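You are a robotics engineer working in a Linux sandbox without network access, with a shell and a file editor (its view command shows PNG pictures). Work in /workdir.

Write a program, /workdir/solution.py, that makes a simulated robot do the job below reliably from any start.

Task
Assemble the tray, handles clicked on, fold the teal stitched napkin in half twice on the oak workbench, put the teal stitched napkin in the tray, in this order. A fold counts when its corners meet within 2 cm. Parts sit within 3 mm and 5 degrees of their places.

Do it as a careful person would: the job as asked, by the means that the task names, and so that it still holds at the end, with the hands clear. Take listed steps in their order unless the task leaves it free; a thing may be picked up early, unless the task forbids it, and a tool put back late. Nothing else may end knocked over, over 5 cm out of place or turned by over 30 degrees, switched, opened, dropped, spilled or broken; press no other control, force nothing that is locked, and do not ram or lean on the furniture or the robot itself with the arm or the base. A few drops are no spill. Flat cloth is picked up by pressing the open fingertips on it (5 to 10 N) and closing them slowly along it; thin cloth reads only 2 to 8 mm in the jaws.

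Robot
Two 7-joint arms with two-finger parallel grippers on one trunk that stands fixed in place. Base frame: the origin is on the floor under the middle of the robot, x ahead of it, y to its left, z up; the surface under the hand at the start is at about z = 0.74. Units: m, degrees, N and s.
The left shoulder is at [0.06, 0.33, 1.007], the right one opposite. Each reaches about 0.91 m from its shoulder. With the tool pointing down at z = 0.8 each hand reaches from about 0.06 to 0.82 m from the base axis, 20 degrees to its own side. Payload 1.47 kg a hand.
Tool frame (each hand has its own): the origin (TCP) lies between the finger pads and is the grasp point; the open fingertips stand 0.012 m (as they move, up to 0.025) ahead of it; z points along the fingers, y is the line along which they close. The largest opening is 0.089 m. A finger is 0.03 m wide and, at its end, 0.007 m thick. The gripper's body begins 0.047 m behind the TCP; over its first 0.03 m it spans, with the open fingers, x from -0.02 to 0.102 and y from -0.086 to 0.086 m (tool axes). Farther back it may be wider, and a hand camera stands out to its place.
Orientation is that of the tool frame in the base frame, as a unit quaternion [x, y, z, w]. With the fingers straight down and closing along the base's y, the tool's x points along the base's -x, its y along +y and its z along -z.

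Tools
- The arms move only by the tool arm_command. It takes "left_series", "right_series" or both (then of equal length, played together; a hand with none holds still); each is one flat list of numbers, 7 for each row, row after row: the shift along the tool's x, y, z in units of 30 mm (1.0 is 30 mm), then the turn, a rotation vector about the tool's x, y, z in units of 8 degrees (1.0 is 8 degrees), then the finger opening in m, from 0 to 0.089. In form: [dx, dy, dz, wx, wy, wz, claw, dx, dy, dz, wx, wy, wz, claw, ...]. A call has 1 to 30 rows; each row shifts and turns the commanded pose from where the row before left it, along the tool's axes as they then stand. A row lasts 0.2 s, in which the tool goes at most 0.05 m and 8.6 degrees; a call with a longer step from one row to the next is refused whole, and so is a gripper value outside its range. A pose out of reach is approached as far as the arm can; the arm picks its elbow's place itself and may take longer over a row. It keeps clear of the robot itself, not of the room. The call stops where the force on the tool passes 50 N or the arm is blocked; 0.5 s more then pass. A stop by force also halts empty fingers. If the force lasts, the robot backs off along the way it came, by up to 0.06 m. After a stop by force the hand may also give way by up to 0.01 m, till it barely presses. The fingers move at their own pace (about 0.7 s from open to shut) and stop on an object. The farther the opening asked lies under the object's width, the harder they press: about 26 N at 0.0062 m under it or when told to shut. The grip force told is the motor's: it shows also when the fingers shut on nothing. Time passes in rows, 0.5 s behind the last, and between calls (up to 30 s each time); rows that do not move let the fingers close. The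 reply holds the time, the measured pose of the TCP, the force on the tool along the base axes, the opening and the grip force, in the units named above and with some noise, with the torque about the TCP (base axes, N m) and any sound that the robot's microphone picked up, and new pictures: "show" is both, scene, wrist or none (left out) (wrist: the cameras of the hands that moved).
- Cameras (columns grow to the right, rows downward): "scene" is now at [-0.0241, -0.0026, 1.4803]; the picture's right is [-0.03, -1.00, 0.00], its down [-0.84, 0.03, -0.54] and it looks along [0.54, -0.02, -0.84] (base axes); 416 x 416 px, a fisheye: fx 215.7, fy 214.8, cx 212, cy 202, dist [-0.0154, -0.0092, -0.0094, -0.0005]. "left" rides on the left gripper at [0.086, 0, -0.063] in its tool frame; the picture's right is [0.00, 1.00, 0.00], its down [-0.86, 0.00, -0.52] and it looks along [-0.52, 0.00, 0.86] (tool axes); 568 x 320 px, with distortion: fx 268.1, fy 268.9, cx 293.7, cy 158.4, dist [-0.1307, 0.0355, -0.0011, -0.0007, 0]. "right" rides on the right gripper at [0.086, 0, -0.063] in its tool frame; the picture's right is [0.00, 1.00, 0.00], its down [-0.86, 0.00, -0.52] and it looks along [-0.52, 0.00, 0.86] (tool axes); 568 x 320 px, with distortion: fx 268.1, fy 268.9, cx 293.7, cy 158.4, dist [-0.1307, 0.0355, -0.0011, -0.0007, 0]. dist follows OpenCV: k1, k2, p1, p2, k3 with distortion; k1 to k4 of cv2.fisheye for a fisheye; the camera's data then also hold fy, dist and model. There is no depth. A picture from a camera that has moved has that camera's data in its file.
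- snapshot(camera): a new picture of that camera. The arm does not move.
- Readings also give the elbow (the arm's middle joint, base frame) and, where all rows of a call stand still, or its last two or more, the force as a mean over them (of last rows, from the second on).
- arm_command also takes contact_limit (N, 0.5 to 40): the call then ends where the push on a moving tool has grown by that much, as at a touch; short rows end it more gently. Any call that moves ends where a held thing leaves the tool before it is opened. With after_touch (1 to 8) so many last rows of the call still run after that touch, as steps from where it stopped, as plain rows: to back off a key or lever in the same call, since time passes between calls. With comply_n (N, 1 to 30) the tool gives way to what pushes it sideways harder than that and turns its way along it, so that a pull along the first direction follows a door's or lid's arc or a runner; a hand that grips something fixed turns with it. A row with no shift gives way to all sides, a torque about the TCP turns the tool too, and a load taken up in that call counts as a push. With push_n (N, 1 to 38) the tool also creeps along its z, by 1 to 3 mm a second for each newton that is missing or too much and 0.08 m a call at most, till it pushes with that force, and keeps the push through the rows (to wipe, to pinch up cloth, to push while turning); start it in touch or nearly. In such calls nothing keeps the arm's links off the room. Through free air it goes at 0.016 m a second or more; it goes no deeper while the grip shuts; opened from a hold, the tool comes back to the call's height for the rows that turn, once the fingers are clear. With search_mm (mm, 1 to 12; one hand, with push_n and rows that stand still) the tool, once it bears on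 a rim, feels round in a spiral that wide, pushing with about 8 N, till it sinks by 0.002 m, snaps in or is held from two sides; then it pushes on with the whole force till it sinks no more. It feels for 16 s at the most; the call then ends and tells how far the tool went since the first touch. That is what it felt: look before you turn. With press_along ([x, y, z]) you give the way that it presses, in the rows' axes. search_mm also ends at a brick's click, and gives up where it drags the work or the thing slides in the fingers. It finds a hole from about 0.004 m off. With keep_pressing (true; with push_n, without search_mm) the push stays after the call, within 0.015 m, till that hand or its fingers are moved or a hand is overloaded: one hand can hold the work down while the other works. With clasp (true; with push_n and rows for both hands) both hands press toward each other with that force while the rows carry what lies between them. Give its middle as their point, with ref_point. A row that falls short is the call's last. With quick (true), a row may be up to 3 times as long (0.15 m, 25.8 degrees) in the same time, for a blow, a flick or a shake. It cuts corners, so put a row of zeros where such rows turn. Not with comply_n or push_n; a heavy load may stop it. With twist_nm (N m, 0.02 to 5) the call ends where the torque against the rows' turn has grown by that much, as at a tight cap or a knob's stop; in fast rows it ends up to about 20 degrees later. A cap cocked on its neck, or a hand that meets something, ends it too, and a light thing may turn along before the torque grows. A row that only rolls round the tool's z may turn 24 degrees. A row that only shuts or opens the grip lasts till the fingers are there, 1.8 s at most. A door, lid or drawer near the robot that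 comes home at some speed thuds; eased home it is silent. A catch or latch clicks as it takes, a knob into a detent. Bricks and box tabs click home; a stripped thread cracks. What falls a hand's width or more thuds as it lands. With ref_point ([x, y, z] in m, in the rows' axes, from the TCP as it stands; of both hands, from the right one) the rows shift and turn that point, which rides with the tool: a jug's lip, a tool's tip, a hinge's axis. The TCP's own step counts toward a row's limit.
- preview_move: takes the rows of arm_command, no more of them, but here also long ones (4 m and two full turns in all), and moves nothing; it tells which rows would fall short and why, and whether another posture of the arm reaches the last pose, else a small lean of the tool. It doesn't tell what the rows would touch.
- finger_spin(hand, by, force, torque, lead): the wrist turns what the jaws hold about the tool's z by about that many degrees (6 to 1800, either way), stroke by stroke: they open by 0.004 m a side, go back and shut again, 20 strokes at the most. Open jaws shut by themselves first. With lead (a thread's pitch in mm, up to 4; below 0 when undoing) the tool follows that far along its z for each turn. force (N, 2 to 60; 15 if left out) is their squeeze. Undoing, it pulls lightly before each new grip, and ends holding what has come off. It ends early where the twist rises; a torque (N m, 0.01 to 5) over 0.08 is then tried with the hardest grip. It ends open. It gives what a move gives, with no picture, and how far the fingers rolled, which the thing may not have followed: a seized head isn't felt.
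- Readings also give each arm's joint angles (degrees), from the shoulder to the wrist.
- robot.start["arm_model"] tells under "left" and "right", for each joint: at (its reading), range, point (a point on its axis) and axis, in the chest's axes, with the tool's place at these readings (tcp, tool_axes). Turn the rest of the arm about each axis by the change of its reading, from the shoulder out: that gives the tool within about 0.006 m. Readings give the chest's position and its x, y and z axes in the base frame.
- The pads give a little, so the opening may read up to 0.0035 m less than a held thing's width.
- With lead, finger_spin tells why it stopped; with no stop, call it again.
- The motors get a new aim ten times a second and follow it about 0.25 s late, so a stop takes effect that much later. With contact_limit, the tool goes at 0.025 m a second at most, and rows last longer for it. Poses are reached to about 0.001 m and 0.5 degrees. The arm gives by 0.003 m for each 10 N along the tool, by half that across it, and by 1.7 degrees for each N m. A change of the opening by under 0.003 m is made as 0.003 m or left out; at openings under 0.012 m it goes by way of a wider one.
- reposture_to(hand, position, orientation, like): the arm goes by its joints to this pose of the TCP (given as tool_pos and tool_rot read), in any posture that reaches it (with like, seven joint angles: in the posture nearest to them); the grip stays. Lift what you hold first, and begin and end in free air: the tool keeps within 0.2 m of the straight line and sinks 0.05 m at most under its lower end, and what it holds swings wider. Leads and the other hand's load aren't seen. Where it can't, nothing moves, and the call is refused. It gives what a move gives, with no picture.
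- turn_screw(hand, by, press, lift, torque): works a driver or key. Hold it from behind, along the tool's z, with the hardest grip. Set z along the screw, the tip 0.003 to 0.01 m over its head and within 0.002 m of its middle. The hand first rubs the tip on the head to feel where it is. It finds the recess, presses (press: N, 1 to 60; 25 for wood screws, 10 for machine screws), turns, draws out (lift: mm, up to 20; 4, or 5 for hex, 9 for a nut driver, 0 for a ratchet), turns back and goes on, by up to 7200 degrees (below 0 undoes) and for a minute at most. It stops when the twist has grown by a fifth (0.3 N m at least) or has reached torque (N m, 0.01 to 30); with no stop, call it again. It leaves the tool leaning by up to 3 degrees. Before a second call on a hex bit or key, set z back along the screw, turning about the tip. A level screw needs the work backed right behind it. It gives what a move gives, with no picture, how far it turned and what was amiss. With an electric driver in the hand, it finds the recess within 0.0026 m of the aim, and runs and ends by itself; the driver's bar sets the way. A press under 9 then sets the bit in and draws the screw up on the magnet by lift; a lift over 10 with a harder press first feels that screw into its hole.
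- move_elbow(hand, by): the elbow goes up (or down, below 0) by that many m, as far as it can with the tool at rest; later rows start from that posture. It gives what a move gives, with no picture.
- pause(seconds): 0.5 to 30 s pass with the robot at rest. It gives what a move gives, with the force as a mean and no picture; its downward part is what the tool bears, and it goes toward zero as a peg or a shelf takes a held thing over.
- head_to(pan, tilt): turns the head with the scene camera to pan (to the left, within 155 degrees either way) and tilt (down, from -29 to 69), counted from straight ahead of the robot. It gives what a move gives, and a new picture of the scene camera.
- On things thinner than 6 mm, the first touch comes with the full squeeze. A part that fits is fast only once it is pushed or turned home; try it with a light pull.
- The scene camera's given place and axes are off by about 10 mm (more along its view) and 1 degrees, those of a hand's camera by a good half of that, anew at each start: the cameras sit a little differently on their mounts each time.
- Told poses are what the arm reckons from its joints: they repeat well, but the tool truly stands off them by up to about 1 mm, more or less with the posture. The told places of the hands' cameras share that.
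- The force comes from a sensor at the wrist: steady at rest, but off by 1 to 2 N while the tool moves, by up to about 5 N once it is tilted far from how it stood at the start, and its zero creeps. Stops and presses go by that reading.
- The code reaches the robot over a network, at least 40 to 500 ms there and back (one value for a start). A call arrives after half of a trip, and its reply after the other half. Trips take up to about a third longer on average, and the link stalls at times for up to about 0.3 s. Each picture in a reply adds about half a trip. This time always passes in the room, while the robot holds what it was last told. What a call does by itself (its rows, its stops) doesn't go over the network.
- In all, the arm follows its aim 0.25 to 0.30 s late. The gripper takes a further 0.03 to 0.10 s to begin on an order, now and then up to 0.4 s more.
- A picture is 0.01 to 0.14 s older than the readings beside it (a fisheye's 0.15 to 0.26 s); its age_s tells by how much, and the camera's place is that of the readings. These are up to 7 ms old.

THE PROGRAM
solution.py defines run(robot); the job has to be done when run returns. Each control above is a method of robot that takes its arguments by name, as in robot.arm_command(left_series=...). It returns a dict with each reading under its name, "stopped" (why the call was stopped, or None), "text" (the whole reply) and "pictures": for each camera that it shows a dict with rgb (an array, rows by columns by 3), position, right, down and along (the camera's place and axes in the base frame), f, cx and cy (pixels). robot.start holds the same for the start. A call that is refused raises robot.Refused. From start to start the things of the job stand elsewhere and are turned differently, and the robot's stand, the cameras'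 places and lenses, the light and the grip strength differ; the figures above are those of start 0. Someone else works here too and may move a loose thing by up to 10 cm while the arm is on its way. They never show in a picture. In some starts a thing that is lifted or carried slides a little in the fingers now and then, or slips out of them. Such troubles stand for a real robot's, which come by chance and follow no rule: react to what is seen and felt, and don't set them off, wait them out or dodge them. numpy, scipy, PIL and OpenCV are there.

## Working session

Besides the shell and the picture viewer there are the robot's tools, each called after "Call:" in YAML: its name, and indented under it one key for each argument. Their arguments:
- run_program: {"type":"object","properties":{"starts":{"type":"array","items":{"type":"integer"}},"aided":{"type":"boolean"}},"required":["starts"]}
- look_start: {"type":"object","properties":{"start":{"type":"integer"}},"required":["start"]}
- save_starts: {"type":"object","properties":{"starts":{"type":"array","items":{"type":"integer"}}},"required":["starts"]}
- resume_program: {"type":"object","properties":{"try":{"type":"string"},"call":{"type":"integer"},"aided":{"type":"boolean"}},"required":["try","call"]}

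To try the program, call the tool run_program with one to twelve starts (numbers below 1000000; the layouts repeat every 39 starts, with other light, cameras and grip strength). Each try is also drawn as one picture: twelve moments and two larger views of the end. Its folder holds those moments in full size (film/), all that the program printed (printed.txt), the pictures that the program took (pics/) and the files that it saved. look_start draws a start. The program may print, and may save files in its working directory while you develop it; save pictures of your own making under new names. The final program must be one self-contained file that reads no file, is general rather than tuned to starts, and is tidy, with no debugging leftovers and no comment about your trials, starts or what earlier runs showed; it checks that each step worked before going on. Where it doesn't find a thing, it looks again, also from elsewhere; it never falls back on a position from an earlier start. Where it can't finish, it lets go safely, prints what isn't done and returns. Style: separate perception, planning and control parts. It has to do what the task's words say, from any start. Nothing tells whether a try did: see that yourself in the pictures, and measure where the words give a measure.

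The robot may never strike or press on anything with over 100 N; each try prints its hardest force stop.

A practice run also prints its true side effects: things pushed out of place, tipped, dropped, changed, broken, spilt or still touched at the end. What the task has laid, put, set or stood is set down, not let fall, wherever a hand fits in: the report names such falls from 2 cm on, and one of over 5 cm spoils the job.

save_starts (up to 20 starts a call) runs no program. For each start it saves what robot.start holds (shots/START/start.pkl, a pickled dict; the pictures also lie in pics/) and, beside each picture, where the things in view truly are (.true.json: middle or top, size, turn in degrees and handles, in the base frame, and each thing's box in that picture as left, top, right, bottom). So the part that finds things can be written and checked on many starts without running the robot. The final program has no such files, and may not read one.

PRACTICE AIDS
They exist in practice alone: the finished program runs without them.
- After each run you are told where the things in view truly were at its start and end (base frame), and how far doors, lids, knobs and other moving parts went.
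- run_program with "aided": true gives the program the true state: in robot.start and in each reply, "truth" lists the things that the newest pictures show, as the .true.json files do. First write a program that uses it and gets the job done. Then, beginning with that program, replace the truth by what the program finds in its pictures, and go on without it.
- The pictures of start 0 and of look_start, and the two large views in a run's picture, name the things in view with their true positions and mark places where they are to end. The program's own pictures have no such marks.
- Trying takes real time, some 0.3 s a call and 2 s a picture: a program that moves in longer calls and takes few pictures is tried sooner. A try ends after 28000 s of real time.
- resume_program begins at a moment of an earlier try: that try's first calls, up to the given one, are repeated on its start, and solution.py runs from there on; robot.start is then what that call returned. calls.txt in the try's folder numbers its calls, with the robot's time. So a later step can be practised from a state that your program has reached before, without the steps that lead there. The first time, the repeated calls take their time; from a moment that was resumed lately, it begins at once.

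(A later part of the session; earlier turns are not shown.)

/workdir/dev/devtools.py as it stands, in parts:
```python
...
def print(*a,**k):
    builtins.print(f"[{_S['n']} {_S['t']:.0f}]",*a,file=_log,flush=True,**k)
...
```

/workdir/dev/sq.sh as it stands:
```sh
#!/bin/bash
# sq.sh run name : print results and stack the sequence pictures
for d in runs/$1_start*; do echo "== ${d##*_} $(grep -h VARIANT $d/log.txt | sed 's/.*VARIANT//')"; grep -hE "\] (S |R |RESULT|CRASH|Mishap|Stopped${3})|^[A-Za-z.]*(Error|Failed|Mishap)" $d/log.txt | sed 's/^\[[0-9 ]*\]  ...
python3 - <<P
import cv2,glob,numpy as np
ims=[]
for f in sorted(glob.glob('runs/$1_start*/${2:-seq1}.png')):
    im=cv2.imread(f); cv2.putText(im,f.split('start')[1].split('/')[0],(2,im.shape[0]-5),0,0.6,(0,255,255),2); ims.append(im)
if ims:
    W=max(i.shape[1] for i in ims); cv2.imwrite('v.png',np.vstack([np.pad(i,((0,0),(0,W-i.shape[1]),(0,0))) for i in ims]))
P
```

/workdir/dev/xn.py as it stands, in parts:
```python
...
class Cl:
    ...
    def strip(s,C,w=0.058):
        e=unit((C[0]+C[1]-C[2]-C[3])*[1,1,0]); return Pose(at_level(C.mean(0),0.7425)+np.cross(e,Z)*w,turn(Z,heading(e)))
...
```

Call:
run_program:
  starts: [0,1,2,3,4,7,11,12,21,22,24,33]
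  aided: true

```text
start 0: the program ran to its end; ended at 194 s after 92 calls; force stops 0; side effects: none; picture: runs/046_start0/film.png
truly, at the start (base frame, m): notched tray side middle [0.588, -0.17, 0.767], turned 0.0 degrees; plain tray side middle [0.588, -0.216, 0.763], turned 0.0 degrees; notched tray side middle [0.588, -0.262, 0.767], turned 0.0 degrees; plain tray side middle [0.588, -0.308, 0.763], turned 0.0 degrees; brass handle middle [0.738, -0.337, 0.744], turned -130.0 degrees; brass handle middle [0.463, -0.348, 0.748], turned -152.0 degrees; teal stitched napkin middle [0.542, 0.271, 0.741], its own corners [[0.634, 0.118, 0.741], [0.694, 0.354, 0.742], [0.456, 0.418, 0.741], [0.395, 0.182, 0.743]], 100% lying open; oak workbench top [0.598, -0.34, 0.74], turned -90.0 degrees; tray top [0.588, -0.025, 0.754], turned -90.0 degrees; tray parts board middle [0.588, -0.16, 0.751], turned -90.0 degrees; napkin tray middle [0.588, -0.025, 0.75], turned -90.0 degrees
truly, at the end (base frame, m): notched tray side middle [0.588, -0.17, 0.767], turned 0.0 degrees; plain tray side middle [0.588, -0.216, 0.763], turned 0.0 degrees; notched tray side middle [0.588, -0.262, 0.767], turned 0.0 degrees; plain tray side middle [0.588, -0.308, 0.763], turned 0.0 degrees; brass handle middle [0.738, -0.337, 0.744], turned -130.0 degrees; brass handle middle [0.463, -0.348, 0.748], turned -152.0 degrees; teal stitched napkin middle [0.593, -0.03, 0.761], its own corners [[0.536, -0.1, 0.755], [0.546, -0.081, 0.761], [0.534, -0.069, 0.755], [0.528, -0.083, 0.758]], 26% lying open; oak workbench top [0.598, -0.34, 0.74], turned -90.0 degrees; tray top [0.588, -0.025, 0.754], turned -90.0 degrees; napkin tray middle [0.588, -0.025, 0.75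], turned -90.0 degrees; tray parts board middle [0.588, -0.16, 0.751], turned -90.0 degrees

start 1: the program ran to its end; ended at 218 s after 98 calls; force stops 0; side effects: none; picture: runs/046_start1/film.png
truly, at the start (base frame, m): notched tray side middle [0.588, -0.17, 0.767], turned 0.0 degrees; plain tray side middle [0.588, -0.216, 0.763], turned 0.0 degrees; notched tray side middle [0.588, -0.262, 0.767], turned 0.0 degrees; plain tray side middle [0.588, -0.308, 0.763], turned 0.0 degrees; brass handle middle [0.636, -0.119, 0.758], turned -125.0 degrees; brass handle middle [0.58, -0.384, 0.75], turned 47.0 degrees; teal stitched napkin middle [0.62, 0.289, 0.741], its own corners [[0.699, 0.128, 0.741], [0.779, 0.359, 0.742], [0.547, 0.443, 0.741], [0.467, 0.212, 0.743]], 100% lying open; oak workbench top [0.598, -0.34, 0.74], turned -90.0 degrees; tray top [0.588, -0.025, 0.754], turned -90.0 degrees; napkin tray middle [0.588, -0.025, 0.75], turned -90.0 degrees
truly, at the end (base frame, m): notched tray side middle [0.588, -0.17, 0.767], turned 0.0 degrees; plain tray side middle [0.588, -0.216, 0.763], turned 0.0 degrees; notched tray side middle [0.588, -0.262, 0.767], turned 0.0 degrees; plain tray side middle [0.588, -0.308, 0.763], turned 0.0 degrees; brass handle middle [0.636, -0.119, 0.758], turned -125.0 degrees; brass handle middle [0.58, -0.384, 0.75], turned 47.0 degrees; teal stitched napkin middle [0.58, -0.022, 0.765], its own corners [[0.522, -0.087, 0.755], [0.532, -0.072, 0.762], [0.542, -0.067, 0.765], [0.527, -0.077, 0.764]], 23% lying open; oak workbench top [0.598, -0.34, 0.74], turned -90.0 degrees; tray top [0.588, -0.025, 0.754], turned -90.0 degrees; napkin tray middle [0.588, -0.025, 0.75],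 turned -90.0 degrees; tray parts board middle [0.588, -0.16, 0.751], turned -90.0 degrees

start 2: the program ran to its end; ended at 184 s after 88 calls; force stops 0; side effects: none; picture: runs/046_start2/film.png
truly, at the start (base frame, m): notched tray side middle [0.638, -0.27, 0.767], turned 0.0 degrees; plain tray side middle [0.638, -0.316, 0.763], turned 0.0 degrees; notched tray side middle [0.638, -0.362, 0.767], turned 0.0 degrees; plain tray side middle [0.638, -0.408, 0.763], turned 0.0 degrees; brass handle middle [0.73, -0.445, 0.75], turned 35.0 degrees; brass handle middle [0.558, -0.462, 0.75], turned 84.0 degrees; teal stitched napkin middle [0.661, 0.178, 0.741], its own corners [[0.826, 0.109, 0.741], [0.735, 0.335, 0.742], [0.505, 0.246, 0.741], [0.596, 0.019, 0.743]], 100% lying open; oak workbench top [0.648, -0.44, 0.74], turned -90.0 degrees; tray top [0.638, -0.125, 0.754], turned -90.0 degrees; napkin tray middle [0.638, -0.125, 0.75], turned -90.0 degrees
truly, at the end (base frame, m): notched tray side middle [0.638, -0.27, 0.767], turned 0.0 degrees; plain tray side middle [0.638, -0.316, 0.763], turned 0.0 degrees; notched tray side middle [0.638, -0.362, 0.767], turned 0.0 degrees; plain tray side middle [0.638, -0.408, 0.763], turned 0.0 degrees; brass handle middle [0.558, -0.462, 0.75], turned 84.0 degrees; teal stitched napkin middle [0.637, -0.122, 0.76], its own corners [[0.568, -0.184, 0.755], [0.593, -0.181, 0.755], [0.587, -0.174, 0.755], [0.575, -0.179, 0.756]], 27% lying open; oak workbench top [0.648, -0.44, 0.74], turned -90.0 degrees; tray top [0.638, -0.125, 0.754], turned -90.0 degrees; napkin tray middle [0.638, -0.125, 0.75], turned -90.0 degrees; tray parts board middle [0.638, -0.26, 0.751],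 turned -90.0 degrees

start 3: the program ran to its end; ended at 187 s after 86 calls; force stops 0; side effects: none; picture: runs/046_start3/film.png
truly, at the start (base frame, m): notched tray side middle [0.688, -0.22, 0.767], turned 0.0 degrees; plain tray side middle [0.688, -0.266, 0.763], turned 0.0 degrees; notched tray side middle [0.688, -0.312, 0.767], turned 0.0 degrees; plain tray side middle [0.688, -0.358, 0.763], turned 0.0 degrees; brass handle middle [0.72, -0.547, 0.744], turned -5.0 degrees; teal stitched napkin middle [0.707, 0.209, 0.741], its own corners [[0.837, 0.085, 0.741], [0.833, 0.329, 0.742], [0.586, 0.328, 0.741], [0.59, 0.084, 0.743]], 100% lying open; oak workbench top [0.698, -0.39, 0.74], turned -90.0 degrees; tray top [0.688, -0.075, 0.754], turned -90.0 degrees; napkin tray middle [0.688, -0.075, 0.75], turned -90.0 degrees
truly, at the end (base frame, m): notched tray side middle [0.688, -0.22, 0.767], turned 0.0 degrees; plain tray side middle [0.688, -0.266, 0.763], turned 0.0 degrees; notched tray side middle [0.688, -0.312, 0.767], turned 0.0 degrees; plain tray side middle [0.688, -0.358, 0.763], turned 0.0 degrees; brass handle middle [0.701, -0.386, 0.75], turned -5.0 degrees; teal stitched napkin middle [0.692, -0.069, 0.761], its own corners [[0.635, -0.14, 0.755], [0.657, -0.137, 0.754], [0.639, -0.116, 0.755], [0.622, -0.12, 0.756]], 27% lying open; oak workbench top [0.698, -0.39, 0.74], turned -90.0 degrees; tray top [0.688, -0.075, 0.754], turned -90.0 degrees; napkin tray middle [0.688, -0.075, 0.75], turned -90.0 degrees; tray parts board middle [0.688, -0.21, 0.751], turned -90.0 degrees

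start 4: the program ran to its end; ended at 196 s after 96 calls; force stops 0; side effects: none; picture: runs/046_start4/film.png
truly, at the start (base frame, m): notched tray side middle [0.588, -0.17, 0.767], turned 0.0 degrees; plain tray side middle [0.588, -0.216, 0.763], turned 0.0 degrees; notched tray side middle [0.588, -0.262, 0.767], turned 0.0 degrees; plain tray side middle [0.588, -0.308, 0.763], turned 0.0 degrees; brass handle middle [0.62, -0.43, 0.747], turned 50.0 degrees; brass handle middle [0.529, -0.4, 0.75], turned -177.0 degrees; teal stitched napkin middle [0.567, 0.287, 0.741], its own corners [[0.732, 0.219, 0.741], [0.64, 0.445, 0.742], [0.41, 0.354, 0.741], [0.503, 0.128, 0.743]], 100% lying open; oak workbench top [0.598, -0.34, 0.74], turned -90.0 degrees; tray top [0.588, -0.025, 0.754], turned -90.0 degrees; tray parts board middle [0.588, -0.16, 0.751], turned -90.0 degrees; napkin tray middle [0.588, -0.025, 0.75], turned -90.0 degrees
truly, at the end (base frame, m): notched tray side middle [0.588, -0.17, 0.767], turned 0.0 degrees; plain tray side middle [0.588, -0.216, 0.763], turned 0.0 degrees; notched tray side middle [0.588, -0.262, 0.767], turned 0.0 degrees; plain tray side middle [0.588, -0.308, 0.763], turned 0.0 degrees; brass handle middle [0.529, -0.4, 0.75], turned -177.0 degrees; teal stitched napkin middle [0.592, -0.022, 0.76], its own corners [[0.534, -0.094, 0.755], [0.564, -0.09, 0.755], [0.556, -0.083, 0.755], [0.519, -0.074, 0.755]], 28% lying open; oak workbench top [0.598, -0.34, 0.74], turned -90.0 degrees; tray top [0.588, -0.025, 0.754], turned -90.0 degrees; napkin tray middle [0.588, -0.025, 0.75], turned -90.0 degrees; tray parts board middle [0.588, -0.16, 0.751], turned -90.0 degrees

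start 7: the program ran to its end; ended at 185 s after 88 calls; force stops 0; side effects: none; picture: runs/046_start7/film.png
truly, at the start (base frame, m): notched tray side middle [0.588, -0.22, 0.767], turned 0.0 degrees; plain tray side middle [0.588, -0.266, 0.763], turned 0.0 degrees; notched tray side middle [0.588, -0.312, 0.767], turned 0.0 degrees; plain tray side middle [0.588, -0.358, 0.763], turned 0.0 degrees; brass handle middle [0.609, -0.177, 0.757], turned -108.0 degrees; brass handle middle [0.479, -0.405, 0.75], turned -11.0 degrees; teal stitched napkin middle [0.559, 0.209, 0.741], its own corners [[0.667, 0.066, 0.741], [0.703, 0.308, 0.742], [0.459, 0.346, 0.741], [0.424, 0.104, 0.743]], 100% lying open; oak workbench top [0.598, -0.39, 0.74], turned -90.0 degrees; tray top [0.588, -0.075, 0.754], turned -90.0 degrees; tray parts board middle [0.588, -0.21, 0.751], turned -90.0 degrees; napkin tray middle [0.588, -0.075, 0.75], turned -90.0 degrees
truly, at the end (base frame, m): notched tray side middle [0.588, -0.22, 0.767], turned 0.0 degrees; plain tray side middle [0.588, -0.266, 0.763], turned 0.0 degrees; notched tray side middle [0.588, -0.312, 0.767], turned 0.0 degrees; plain tray side middle [0.588, -0.358, 0.763], turned 0.0 degrees; brass handle middle [0.609, -0.177, 0.757], turned -108.0 degrees; brass handle middle [0.479, -0.405, 0.75], turned -11.0 degrees; teal stitched napkin middle [0.585, -0.071, 0.759], its own corners [[0.518, -0.14, 0.755], [0.528, -0.124, 0.754], [0.536, -0.125, 0.755], [0.523, -0.129, 0.757]], 27% lying open; oak workbench top [0.598, -0.39, 0.74], turned -90.0 degrees; tray top [0.588, -0.075, 0.754], turned -90.0 degrees; napkin tray middle [0.588, -0.075, 0.75], turned -90.0 degrees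; tray parts board middle [0.588, -0.21, 0.751], turned -90.0 degrees

start 11: the program ran to its end; ended at 190 s after 86 calls; force stops 0; side effects: none; picture: runs/046_start11/film.png
truly, at the start (base frame, m): notched tray side middle [0.638, -0.12, 0.767], turned 0.0 degrees; plain tray side middle [0.638, -0.166, 0.763], turned 0.0 degrees; notched tray side middle [0.638, -0.212, 0.767], turned 0.0 degrees; plain tray side middle [0.638, -0.258, 0.763], turned 0.0 degrees; brass handle middle [0.76, -0.385, 0.744], turned 28.0 degrees; brass handle middle [0.546, -0.341, 0.75], turned -95.0 degrees; teal stitched napkin middle [0.658, 0.313, 0.741], its own corners [[0.801, 0.205, 0.741], [0.768, 0.447, 0.742], [0.523, 0.416, 0.741], [0.556, 0.175, 0.743]], 100% lying open; oak workbench top [0.648, -0.29, 0.74], turned -90.0 degrees; tray top [0.638, 0.025, 0.754], turned -90.0 degrees; napkin tray middle [0.638, 0.025, 0.75], turned -90.0 degrees
truly, at the end (base frame, m): notched tray side middle [0.638, -0.12, 0.767], turned 0.0 degrees; plain tray side middle [0.638, -0.166, 0.763], turned 0.0 degrees; notched tray side middle [0.638, -0.212, 0.767], turned 0.0 degrees; plain tray side middle [0.638, -0.258, 0.763], turned 0.0 degrees; brass handle middle [0.546, -0.341, 0.75], turned -95.0 degrees; teal stitched napkin middle [0.635, 0.028, 0.759], its own corners [[0.56, -0.035, 0.755], [0.602, -0.032, 0.755], [0.591, -0.027, 0.755], [0.561, -0.03, 0.756]], 29% lying open; oak workbench top [0.648, -0.29, 0.74], turned -90.0 degrees; tray top [0.638, 0.025, 0.754], turned -90.0 degrees; napkin tray middle [0.638, 0.025, 0.75], turned -90.0 degrees; tray parts board middle [0.638, -0.11, 0.751], turned -90.0 degrees

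start 12: the program ran to its end; ended at 194 s after 88 calls; force stops 0; side effects: none; picture: runs/046_start12/film.png
truly, at the start (base frame, m): notched tray side middle [0.688, -0.27, 0.767], turned 0.0 degrees; plain tray side middle [0.688, -0.316, 0.763], turned 0.0 degrees; notched tray side middle [0.688, -0.362, 0.767], turned 0.0 degrees; plain tray side middle [0.688, -0.408, 0.763], turned 0.0 degrees; brass handle middle [0.745, -0.5, 0.75], turned -105.0 degrees; brass handle middle [0.567, -0.49, 0.748], turned 24.0 degrees; teal stitched napkin middle [0.642, 0.208, 0.741], its own corners [[0.715, 0.045, 0.741], [0.803, 0.273, 0.742], [0.574, 0.364, 0.741], [0.486, 0.137, 0.743]], 100% lying open; oak workbench top [0.698, -0.44, 0.74], turned -90.0 degrees; tray top [0.688, -0.125, 0.754], turned -90.0 degrees
truly, at the end (base frame, m): notched tray side middle [0.688, -0.27, 0.767], turned 0.0 degrees; plain tray side middle [0.688, -0.316, 0.763], turned 0.0 degrees; notched tray side middle [0.688, -0.362, 0.767], turned 0.0 degrees; plain tray side middle [0.688, -0.408, 0.763], turned 0.0 degrees; brass handle middle [0.567, -0.49, 0.748], turned 24.0 degrees; teal stitched napkin middle [0.684, -0.126, 0.763], its own corners [[0.635, -0.201, 0.763], [0.647, -0.185, 0.761], [0.629, -0.175, 0.755], [0.626, -0.18, 0.761]], 24% lying open; oak workbench top [0.698, -0.44, 0.74], turned -90.0 degrees; tray top [0.688, -0.125, 0.754], turned -90.0 degrees; napkin tray middle [0.688, -0.125, 0.75], turned -90.0 degrees; tray parts board middle [0.688, -0.26, 0.751], turned -90.0 degrees

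start 21: the program ran to its end; ended at 195 s after 97 calls; force stops 0; side effects: none; picture: runs/046_start21/film.png
truly, at the start (base frame, m): notched tray side middle [0.688, -0.17, 0.767], turned 0.0 degrees; plain tray side middle [0.688, -0.216, 0.763], turned 0.0 degrees; notched tray side middle [0.688, -0.262, 0.767], turned 0.0 degrees; plain tray side middle [0.688, -0.308, 0.763], turned 0.0 degrees; brass handle middle [0.732, -0.42, 0.749], turned -106.0 degrees; brass handle middle [0.591, -0.423, 0.748], turned 76.0 degrees; teal stitched napkin middle [0.736, 0.253, 0.741], its own corners [[0.879, 0.145, 0.741], [0.846, 0.387, 0.742], [0.601, 0.356, 0.741], [0.634, 0.114, 0.743]], 100% lying open; oak workbench top [0.698, -0.34, 0.74], turned -90.0 degrees; tray top [0.688, -0.025, 0.754], turned -90.0 degrees; napkin tray middle [0.688, -0.025, 0.75], turned -90.0 degrees
truly, at the end (base frame, m): notched tray side middle [0.688, -0.17, 0.767], turned 0.0 degrees; plain tray side middle [0.688, -0.216, 0.763], turned 0.0 degrees; notched tray side middle [0.688, -0.262, 0.767], turned 0.0 degrees; plain tray side middle [0.688, -0.308, 0.763], turned 0.0 degrees; teal stitched napkin middle [0.684, -0.024, 0.762], its own corners [[0.621, -0.091, 0.755], [0.651, -0.084, 0.764], [0.642, -0.08, 0.755], [0.622, -0.084, 0.757]], 25% lying open; oak workbench top [0.698, -0.34, 0.74], turned -90.0 degrees; tray top [0.688, -0.025, 0.754], turned -90.0 degrees; napkin tray middle [0.688, -0.025, 0.75], turned -90.0 degrees; tray parts board middle [0.688, -0.16, 0.751], turned -90.0 degrees

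start 22: the program ran to its end; ended at 235 s after 98 calls; force stops 0; side effects: none; picture: runs/046_start22/film.png
truly, at the start (base frame, m): notched tray side middle [0.588, -0.32, 0.767], turned 0.0 degrees; plain tray side middle [0.588, -0.366, 0.763], turned 0.0 degrees; notched tray side middle [0.588, -0.412, 0.767], turned 0.0 degrees; plain tray side middle [0.588, -0.458, 0.763], turned 0.0 degrees; brass handle middle [0.666, -0.487, 0.75], turned -1.0 degrees; brass handle middle [0.491, -0.508, 0.75], turned -82.0 degrees; teal stitched napkin middle [0.551, 0.112, 0.741], its own corners [[0.685, -0.008, 0.741], [0.673, 0.236, 0.742], [0.426, 0.227, 0.741], [0.438, -0.017, 0.743]], 100% lying open; oak workbench top [0.598, -0.49, 0.74], turned -90.0 degrees; tray top [0.588, -0.175, 0.754], turned -90.0 degrees; napkin tray middle [0.588, -0.175, 0.75], turned -90.0 degrees; tray parts board middle [0.588, -0.31, 0.751], turned -90.0 degrees
truly, at the end (base frame, m): notched tray side middle [0.588, -0.32, 0.767], turned 0.0 degrees; plain tray side middle [0.588, -0.366, 0.763], turned 0.0 degrees; notched tray side middle [0.588, -0.412, 0.767], turned 0.0 degrees; plain tray side middle [0.588, -0.458, 0.763], turned 0.0 degrees; brass handle middle [0.666, -0.487, 0.75], turned -1.0 degrees; brass handle middle [0.491, -0.508, 0.75], turned -82.0 degrees; teal stitched napkin middle [0.596, -0.175, 0.76], its own corners [[0.543, -0.248, 0.755], [0.555, -0.234, 0.755], [0.554, -0.229, 0.755], [0.527, -0.229, 0.757]], 28% lying open; oak workbench top [0.598, -0.49, 0.74], turned -90.0 degrees; tray top [0.588, -0.175, 0.754], turned -90.0 degrees; napkin tray middle [0.588, -0.175, 0.75], turned -90.0 degrees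; tray parts board middle [0.588, -0.31, 0.751], turned -90.0 degrees

start 24: the program ran to its end; ended at 205 s after 90 calls; force stops 0; side effects: none; picture: runs/046_start24/film.png
truly, at the start (base frame, m): notched tray side middle [0.688, -0.12, 0.767], turned 0.0 degrees; plain tray side middle [0.688, -0.166, 0.763], turned 0.0 degrees; notched tray side middle [0.688, -0.212, 0.767], turned 0.0 degrees; plain tray side middle [0.688, -0.258, 0.763], turned 0.0 degrees; brass handle middle [0.737, -0.443, 0.744], turned -126.0 degrees; brass handle middle [0.594, -0.145, 0.75], turned -5.0 degrees; teal stitched napkin middle [0.624, 0.328, 0.741], its own corners [[0.778, 0.239, 0.741], [0.718, 0.475, 0.742], [0.478, 0.415, 0.741], [0.539, 0.179, 0.743]], 100% lying open; oak workbench top [0.698, -0.29, 0.74], turned -90.0 degrees; tray top [0.688, 0.025, 0.754], turned -90.0 degrees; napkin tray middle [0.688, 0.025, 0.75], turned -90.0 degrees
truly, at the end (base frame, m): notched tray side middle [0.688, -0.12, 0.767], turned 0.0 degrees; plain tray side middle [0.688, -0.166, 0.763], turned 0.0 degrees; notched tray side middle [0.688, -0.212, 0.767], turned 0.0 degrees; plain tray side middle [0.688, -0.258, 0.763], turned 0.0 degrees; brass handle middle [0.594, -0.145, 0.75], turned -5.0 degrees; teal stitched napkin middle [0.684, 0.026, 0.761], its own corners [[0.614, -0.035, 0.755], [0.645, -0.031, 0.76], [0.636, -0.024, 0.758], [0.619, -0.032, 0.76]], 26% lying open; oak workbench top [0.698, -0.29, 0.74], turned -90.0 degrees; tray top [0.688, 0.025, 0.754], turned -90.0 degrees; napkin tray middle [0.688, 0.025, 0.75], turned -90.0 degrees; tray parts board middle [0.688, -0.11, 0.751], turned -90.0 degrees

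start 33: the program ran to its end; ended at 195 s after 88 calls; force stops 0; side effects: none; picture: runs/046_start33/film.png
truly, at the start (base frame, m): notched tray side middle [0.638, -0.17, 0.767], turned 0.0 degrees; plain tray side middle [0.638, -0.216, 0.763], turned 0.0 degrees; notched tray side middle [0.638, -0.262, 0.767], turned 0.0 degrees; plain tray side middle [0.638, -0.308, 0.763], turned 0.0 degrees; brass handle middle [0.688, -0.238, 0.764], turned -4.0 degrees; brass handle middle [0.568, -0.393, 0.75], turned -41.0 degrees; teal stitched napkin middle [0.648, 0.294, 0.741], its own corners [[0.814, 0.229, 0.741], [0.718, 0.453, 0.742], [0.49, 0.358, 0.741], [0.586, 0.134, 0.743]], 100% lying open; oak workbench top [0.648, -0.34, 0.74], turned -90.0 degrees; tray top [0.638, -0.025, 0.754], turned -90.0 degrees; tray parts board middle [0.638, -0.16, 0.751], turned -90.0 degrees; napkin tray middle [0.638, -0.025, 0.75], turned -90.0 degrees
truly, at the end (base frame, m): notched tray side middle [0.638, -0.17, 0.767], turned 0.0 degrees; plain tray side middle [0.638, -0.216, 0.763], turned 0.0 degrees; notched tray side middle [0.638, -0.262, 0.767], turned 0.0 degrees; plain tray side middle [0.638, -0.308, 0.763], turned 0.0 degrees; brass handle middle [0.688, -0.238, 0.764], turned -4.0 degrees; brass handle middle [0.568, -0.393, 0.75], turned -41.0 degrees; teal stitched napkin middle [0.635, -0.023, 0.761], its own corners [[0.581, -0.095, 0.755], [0.596, -0.09, 0.755], [0.59, -0.033, 0.756], [0.568, -0.074, 0.755]], 26% lying open; oak workbench top [0.648, -0.34, 0.74], turned -90.0 degrees; tray top [0.638, -0.025, 0.754], turned -90.0 degrees; napkin tray middle [0.638, -0.025, 0.75], turned -90.0 degrees; tray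 parts board middle [0.638, -0.16, 0.751], turned -90.0 degrees
```

```bash
cd /workdir && dev/sq.sh 046 seq1 | cut -c1-150
```

```text
== start0  DOUBLE=0.042,INSET=0.033
pinch1 w [2.0,2.9] aim [-0.7,-3.5] in [-10,12,-10,13]
R1 [[4,0],[0,0]] 14 hang [-114,-113,-116,-114]
pinch w 2.9 aim [32.3,-2.5] in [21,26,-11,-21] lat [-8,-10,-3,-8]
held w 2.9 in [21,26,-11,-21] lat [-8,-10,-3,-8]
R2 26 [[2,-11],[10,-1],[-16,2],[3,11]] 27 hang [-102,-98,-121,-101]
pinch w 5.5 aim [52.8,-0.2] in [-6,-5,-10,-1] lat [9,9,7,12]
R3 31 34 at [5,-7]
== start1  DOUBLE=0.042,INSET=0.033
pinch1 w [2.3,2.0] aim [-10.9,-2.9] in [-10,10,-11,11]
R1 [[-14,-8],[-2,-8]] 10 hang [-123,-105,-121,-118]
pinch w 2.9 aim [30.1,-1.8] in [29,26,-20,-22] lat [-7,-7,-4,-4]
held w 2.9 in [29,26,-20,-22] lat [-7,-7,-4,-4]
R2 32 [[4,-1],[11,-11],[-13,10],[-4,3]] 36 hang [-95,-101,-109,-98]
pinch w 7.5 aim [49.6,-1.0] in [-1,-1,-1,-3] lat [4,1,4,6]
R3 30 42 at [-9,2]
== start11  DOUBLE=0.038,INSET=0.028
pinch1 w [1.6,1.6] aim [0.3,-4.8] in [-10,12,-10,12]
R1 [[2,1],[-2,0]] 13 hang [-115,-115,-116,-113]
pinch w 3.6 aim [27.3,-1.9] in [22,28,-21,-26] lat [-11,-15,-14,-15]
held w 3.6 in [22,28,-21,-26] lat [-11,-15,-14,-15]
R2 40 [[-9,-21],[1,-12],[1,18],[6,16]] 19 hang [-98,-93,-95,-94]
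pinch w 6.8 aim [55.0,2.7] in [-10,-1,7,8] lat [6,6,5,8]
R3 42 31 at [-3,4]
== start12  DOUBLE=0.038,INSET=0.033
pinch1 w [1.9,1.6] aim [-0.1,-5.1] in [-9,12,-10,11]
R1 [[3,-1],[0,-1]] 15 hang [-114,-114,-115,-113]
pinch w 2.6 aim [31.4,-1.7] in [20,26,-11,-21] lat [-7,-10,-6,-11]
held w 2.6 in [20,26,-11,-21] lat [-7,-10,-6,-11]
R2 27 [[2,-7],[11,4],[-16,-1],[4,4]] 28 hang [-102,-97,-121,-102]
pinch w 6.7 aim [54.3,2.6] in [2,17,3,10] lat [10,5,8,10]
R3 28 39 at [-2,0]
== start2  DOUBLE=0.038,INSET=0.033
pinch1 w [2.1,2.1] aim [-0.7,-3.5] in [-11,11,-10,12]
R1 [[2,0],[-1,0]] 13 hang [-115,-115,-116,-113]
pinch w 4.0 aim [32.1,-2.4] in [20,23,-22,-24] lat [-6,-8,-15,-16]
held w 4.0 in [20,23,-22,-24] lat [-6,-8,-15,-16]
R2 28 [[-3,-8],[2,-10],[1,19],[-1,-2]] 33 hang [-100,-97,-93,-101]
pinch w 6.3 aim [50.5,-3.8] in [-3,-6,11,-9] lat [12,3,7,3]
R3 25 34 at [-1,3]
== start21  DOUBLE=0.04,INSET=0.033
Mishap: the napkin is not where it was.
pinch1 w [2.0,2.0] aim [-0.5,-2.8] in [-10,12,-11,12]
R1 [[3,1],[-1,0]] 13 hang [-114,-115,-117,-115]
pinch w 2.4 aim [32.1,-2.1] in [22,26,-23,-26] lat [-8,-10,-15,-16]
held w 2.4 in [22,26,-23,-26] lat [-8,-10,-15,-16]
R2 34 [[-4,-18],[2,-13],[-2,16],[5,15]] 18 hang [-103,-98,-97,-97]
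pinch w 7.1 aim [55.0,-0.1] in [-6,-1,10,12] lat [7,4,6,7]
R3 32 38 at [-5,1]
== start22  DOUBLE=0.038,INSET=0.028
pinch1 w [2.7,1.7] aim [-0.6,-3.6] in [-9,13,-10,13]
R1 [[2,0],[0,-1]] 13 hang [-114,-113,-114,-111]
pinch w 7.6 aim [27.5,-2.4] in [21,22,-17,-18] lat [-7,-7,-9,-9]
pinch w 6.7 aim [27.8,-2.0] in [20,24,-15,-17] lat [-7,-9,-7,-8]
held w 2.3 in [19,24,-15,-20] lat [-6,-9,-10,-12]
R2 39 [[-3,-12],[1,-12],[-14,3],[17,21]] 20 hang [-103,-100,-114,-104]
pinch w 6.1 aim [45.4,-11.8] in [-22,-21,-19,5] lat [3,3,2,7]
R3 29 32 at [8,1]
== start24  DOUBLE=0.04,INSET=0.033
pinch1 w [1.6,3.2] aim [0.6,-4.6] in [-9,13,-11,12]
R1 [[2,-1],[0,-1]] 14 hang [-114,-114,-115,-112]
pinch w 2.3 aim [32.9,-2.4] in [21,25,-20,-26] lat [-6,-8,-13,-15]
held w 2.3 in [21,25,-20,-26] lat [-6,-8,-13,-15]
R2 31 [[-3,-17],[6,-7],[-4,14],[1,11]] 18 hang [-104,-97,-102,-101]
pinch w 4.3 aim [55.2,4.1] in [-4,12,6,6] lat [9,6,6,9]
R3 32 36 at [-3,2]
== start3  DOUBLE=0.042,INSET=0.028
pinch1 w [1.5,1.5] aim [-0.5,-3.6] in [-8,12,-11,12]
R1 [[3,1],[-2,0]] 15 hang [-115,-114,-115,-113]
pinch w 4.0 aim [27.1,-1.5] in [24,28,-23,-26] lat [-10,-12,-9,-10]
held w 4.0 in [24,28,-23,-26] lat [-10,-12,-9,-10]
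R2 46 [[-10,-17],[-1,-10],[-7,7],[17,20]] 26 hang [-104,-100,-103,-102]
pinch w 6.5 aim [48.7,-9.3] in [-22,-14,-4,13] lat [3,3,3,6]
R3 39 37 at [3,5]
== start33  DOUBLE=0.04,INSET=0.028
pinch1 w [2.0,1.7] aim [-0.4,-4.5] in [-9,12,-10,12]
R1 [[3,1],[-3,0]] 15 hang [-114,-113,-116,-114]
pinch w 2.9 aim [26.5,-1.0] in [24,28,-23,-26] lat [-9,-11,-11,-12]
held w 2.9 in [24,28,-23,-26] lat [-9,-11,-11,-12]
R2 64 [[-21,-12],[41,-9],[-21,5],[1,16]] 28 hang [-104,-96,-103,-100]
pinch w 7.2 aim [44.2,5.3] in [-19,31,-6,8] lat [6,-1,6,8]
R3 63 41 at [-3,3]
== start4  DOUBLE=0.042,INSET=0.028
pinch1 w [2.1,2.1] aim [0.9,-3.6] in [-9,13,-10,12]
R1 [[5,1],[0,0]] 14 hang [-115,-115,-117,-115]
pinch w 3.6 aim [26.8,-1.2] in [25,30,-23,-26] lat [-13,-15,-12,-12]
held w 3.6 in [25,30,-23,-26] lat [-13,-15,-12,-11]
R2 50 [[-10,-18],[-3,-13],[-6,9],[19,22]] 26 hang [-105,-101,-104,-102]
pinch w 6.1 aim [48.0,-10.9] in [-26,-25,-3,13] lat [3,4,4,8]
R3 48 35 at [4,2]
== start7  DOUBLE=0.04,INSET=0.028
pinch1 w [3.6,3.6] aim [-10.7,-5.1] in [-9,13,-10,13]
R1 [[-14,-8],[-2,-8]] 10 hang [-123,-105,-118,-114]
pinch w 4.8 aim [25.4,-0.8] in [27,24,-15,-16] lat [-9,-11,-6,-5]
held w 4.8 in [27,24,-15,-16] lat [-9,-11,-6,-5]
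R2 24 [[6,-1],[5,-10],[-11,8],[0,4]] 20 hang [-100,-103,-114,-100]
pinch w 6.0 aim [55.1,2.5] in [4,0,-3,3] lat [10,6,7,11]
R3 23 34 at [-1,3]
```

```bash
cd /workdir && cat > dev/t_hang.py <<'E'
import json,glob,sys,re,numpy as np
for d in sorted(glob.glob(f'runs/{sys.argv[1]}_start*')):
    L=[json.loads(l) for l in open(d+'/meta.jsonl')]
    T=[(m['n'],np.array(t['own_corners'])) for m in L if m['truth'] for t in m['truth'] if 'teal' in t['name']]
    H=[(n,C[[1,2,0,3]]) for n,C in T if C[:,2].min()>0.748 and np.ptp(C[:,1])<0.1 and C[:,0].mean()<0.5 and C[:,2].max()<0.8]
    r=[l for l in open(d+'/log.txt') if 'RESULT2' in l]
    if H: n,C=H[0]; print(d[9:],np.round((C-C.mean(0))[:,:2]*1000).astype(int).tolist(),r[0].split('RESULT2')[1][:50].strip())
E
python3 dev/t_hang.py 045; echo; python3 dev/t_hang.py 046; grep -n "" runs/046_start21/log.txt | sed -n '/RESULT1/,/RESULT2/p' | cut -c1-170
```

```text
53:[60 110] RESULT1 [[3, 1], [-1, 0]] 13 hang [-114, -115, -117, -115]
54:[61 114]   . arm_c  r[480.7,-519.8,980.5] F[0.2,0.2,0.2] w24.8 J[-59,-2,34,117,2,65,-26] 
55:[62 118]   . arm_c  l[360.6,228.2,947.7] F[0.4,-0.2,-0.1] w88.8 J[15,-50,9,168,-4,39,25] 
56:[63 118] O [421, 229] -0.2 [132, 254] 0.91
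57:[64 120]   . arm_c  l[396.7,229.0,806.5] F[0.2,0.0,0.2] w40.0 J[14,-5,3,153,0,32,17] 
58:[66 122]   . arm_c  l[396.2,226.2,771.0] F[0.1,0.0,0.1] w40.0 J[14,2,4,153,-1,24,18] 
59:[67 123]   . arm_c {'push_n': 8} l[397.4,225.8,765.8] F[-1.0,0.1,7.5] w40.5 J[14,4,4,153,-1,23,18] 
60:[68 127]   . arm_c {'push_n': 8} l[398.4,225.8,766.2] F[0.4,0.5,8.1] w2.4 J[13,3,4,154,0,23,18] 
61:[68 127] S pinch w 2.4 aim [32.1, -2.1] in [22, 26, -23, -26] lat [-8, -10, -15, -16]
62:[68 127] S held w 2.4 in [22, 26, -23, -26] lat [-8, -10, -15, -16]
63:[70 133]   . arm_c  l[412.1,-90.9,892.2] F[0.2,0.1,0.0] w2.4 J[32,20,21,105,-8,56,56] 
64:[71 137]   . arm_c  l[414.5,73.1,774.1] F[0.2,-0.3,0.1] w2.4 J[12,13,21,141,11,21,24] 
65:[72 139]   . arm_c  l[414.5,72.9,774.1] F[0.2,-0.3,0.2] w24.4 J[12,13,21,141,11,21,24] 
66:[73 142]   . arm_c  l[415.3,115.1,826.4] F[0.2,0.0,0.1] w24.4 J[12,3,19,140,-2,37,33] 
67:[73 142] RESULT2 34 [[-4, -18], [2, -13], [-2, 16], [5, 15]] 18 hang [-103, -98, -97, -97]
```

View /workdir/v.png

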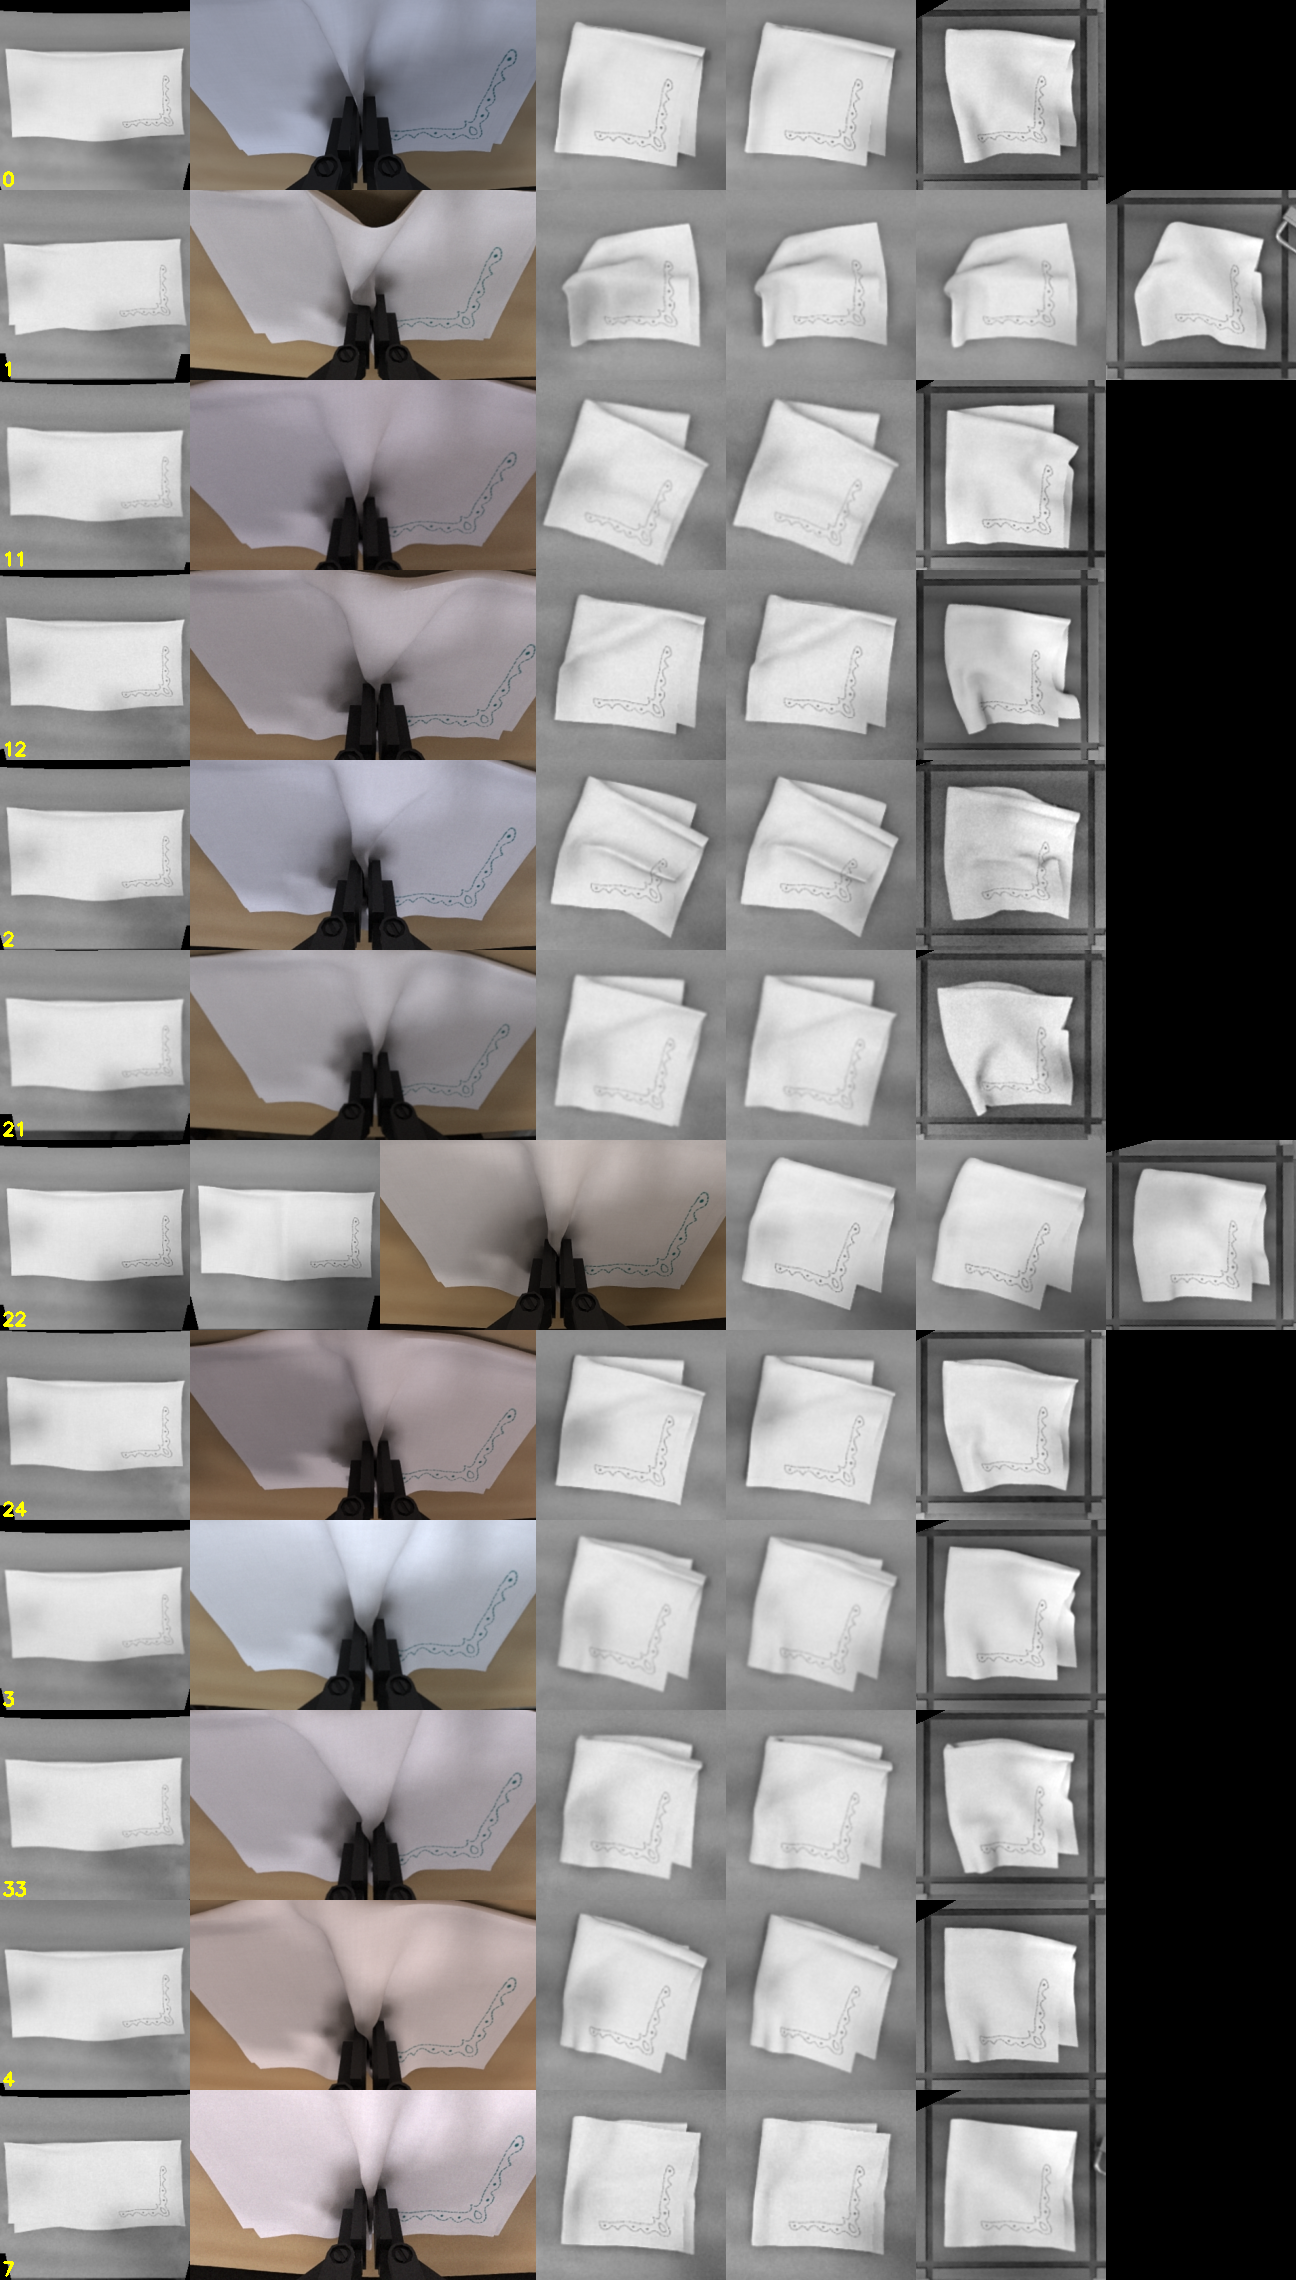

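```bash
cd /workdir && for f in 2 3 4; do echo "--- n$f"; tail -n +1 dev/x_n$f.py | cut -c1-210 | tail -16; done; for r in 009 010 011 012 013 014 015 016 017 018 019 020 021; do echo "$r: $(ls -d runs/${r}_* | wc -l) $(cat runs/${r}_*/printed.txt 2>/dev/null | grep -c RESULT) $(grep -l 'teal' runs/${r}_*/solution.py | wc -l)"; done | tr '\n' ';'
```

```text
--- n2
    ws=list(np.arange(op-0.004,0.011,-0.004))+[0,0,0]; sh=np.zeros(len(ws)); sh[:-2]=(op/2-0.001)/(len(ws)-2)/0.03
    sy=np.sign(G[0].R[:,1]@e)
    L.opening=R.opening=0; play2(L,R,[[0,-sy*s,0,0,0,0,w] for s,w in zip(sh,ws)],[[0,sy*s,0,0,0,0,w] for s,w in zip(sh,ws)],push_n=v['push'],**pa)
    print('  pinched',mm(L.pose.p-G[0].p),mm(R.pose.p-G[1].p),L.read('force'),R.read('force'),L.width,R.width,extra(L))
    save('wl0',L.look()); nap(rd)
    P=[L.pose(tip),R.pose(tip)]; run_=span-v['a']-v['end']
    zend=v['z']+(0.03*np.sin(np.radians(v['l1'])) if v['l0'] else 0)
    A=[[hand(p+d*run_/2*(1-np.cos(a))+Z*(v['h']*np.sin(a)+zend*a/np.pi),v['l0']+(v['l1']-v['l0'])*a/np.pi) for a in np.linspace(0,np.pi,13)[1:]] for p in P]
    go2(L,R,A[0][:6],A[1][:6],step=0.02,rest=2); sc('s1')
    go2(L,R,A[0][6:],A[1][6:],step=0.02,rest=2); sc('s2'); save('wl1',L.look())
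    L.opening=R.opening=v.get('rel',0.02); play2(L,R,L.still(4),R.still(4)); save('wl2',L.look()); nap(rd)
    if v['stroke']: go2(L,R,[L.pose.shifted(Z*v['sz']),L.pose.shifted(d*v['stroke']+Z*v['sz'])],[R.pose.shifted(Z*v['sz']),R.pose.shifted(d*v['stroke']+Z*v['sz'])],step=0.006)
    go2(L,R,[L.pose.shifted(Z*0.06+d*0.04)],[R.pose.shifted(Z*0.06+d*0.04)])
    R.move(Pose([0.45,-0.2,0.95],tool_axes(0)))
    L.opening=0.089; L.move(cam_pose(C.mean(0)+d*0.05,0.22,0,25),rest=2); save('w4',L.look()); C=nap(rd)
    print('RESULT',[mm([(C[a]-C[b])@d,(C[a]-C[b])@e]).tolist() for a,b in((fl,nl),(fr,nr))])
--- n3
    G=[Pose(((C[a]+C[b])/2-s*e*v['b'])*[1,1,0]+Z*(0.7415+fingertip_depth(op)),tool_axes(heading(s*e))) for a,b,s in((fl,nl,1),(fr,nr,-1))]
    pinch2(L,R,*G,op,v['push']); save('wl0',L.look()); nap(rd)
    (ul,dl),(ur,dr)=[lay_path(A.pose,d,0.112,v['lean']) for A in(L,R)]
    go2(L,R,ul,ur,step=0.02,rest=3); sc('s1')
    go2(L,R,dl,dr,step=0.015,rest=1); save('wl1',L.look()); nap(rd)
    L.opening=R.opening=0.03; play2(L,R,L.still(4),R.still(4))
    go2(L,R,[L.pose.shifted(Z*0.06+d*0.03)],[R.pose.shifted(Z*0.06+d*0.03)])
    m=(L.pose.p+R.pose.p)/2; R.move(Pose([0.45,-0.2,0.95],tool_axes(0)))
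    C=top('w1',C.mean(0)+d*0.09)
    print('RESULT1',[mm([(C[a]-C[b])@d,(C[a]-C[b])@e]).tolist() for a,b in((fl,nl),(fr,nr))])
    L.move(Pose([0.40,0.45,0.95],tool_axes(0)))
    c=C.mean(0)+d*0.058
    pinch(R,c,heading(-d),v['op2'],v['push']); save('wr0',R.look()); nap(rd)
    u,dn=lay_path(R.pose,-e*v.get('way',-1),0.108,v['lean']); go(R,*u,step=0.02,rest=3); sc('s2'); go(R,*dn,step=0.015,rest=1); nap(rd)
    w=-e*v.get('way',-1); R.grip(0.035,4); go(R,R.pose.shifted(Z*0.06+w*0.03)); R.move(Pose([0.45,-0.2,0.95],tool_axes(0)))
    C=top('w2',c+w*0.08); print('RESULT2',spread(C),mm([[(p-C.mean(0))@d,(p-C.mean(0))@e] for p in C]).tolist())
--- n4
        d=F.R[:,1]
        G=[tip_pose(F.p+s*d*(0.058-v['b2']),heading(s*d)+0.01*s,v['l2'],op) for s in(-1,1)]
        L.move(G[0].shifted(Z*0.07)); R.move(G[1].shifted(Z*0.07+X*0.03-Y*0.1)); J(L,R)
        pinch2(L,R,*G,op,v['push']); nap(rd); J(L,R); sc('s2')
    def one(F0,F1,op,z=0):
        L.reposture(PL); pinch(R,F0.p,heading(F0.R[:,1]),op,v['push']); rel=F0.inv()@R.pose; length=0.108
        at=lambda s,h,l:F1@Pose([s,0,h+z],turn(Y,l))@rel
        s0=-length-0.03; go(R,F0.shifted(Z*(length+0.03+z))@rel,at(s0,length+0.03,0),step=0.02,rest=5); sc('s3' if z else 's2')
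        go(R,at(s0,length+0.008,0),at(s0+0.02,length-0.008,0),at(s0+0.02+0.6*length,0.45*length,10),at(-0.01,0.018,20),at(0,0.012,20),step=0.015,rest=1)
        R.grip(0.03,4); go(R,R.pose.shifted(F1.R[:,0]*0.02+Z*0.06))
    if v['two']: grab(F0,op); lay2(L,R,F0,F1,0.108,v['lean']); R.move(R.pose.shifted(-Y*0.1+X*0.03))
    else: one(F0,F1,op)
    R.reposture(PR); C=top('w2',F1([-0.05,0,0])); print('RESULT2',spread(C),mm(C-C.mean(0))[:,:2].tolist())
    F0=F1@Pose([-0.012,0,0.002]); F1=Pose([T[0],T[1]-0.05,0.7445],turn(Z,-90))
    one(F0,F1,v['op3'],z=0.014)
    R.reposture(PR); C=top('w3',T,R); print('RESULT3',spread(C),mm(C-T)[:,:2].tolist())
009: 1 0 0;010: 1 0 0;011: 1 0 0;012: 1 0 0;013: 2 0 0;014: 3 0 0;015: 2 0 0;016: 1 0 0;017: 1 0 0;018: 2 2 0;019: 4 0 4;020: 4 0 4;021: 4 0 4;
```

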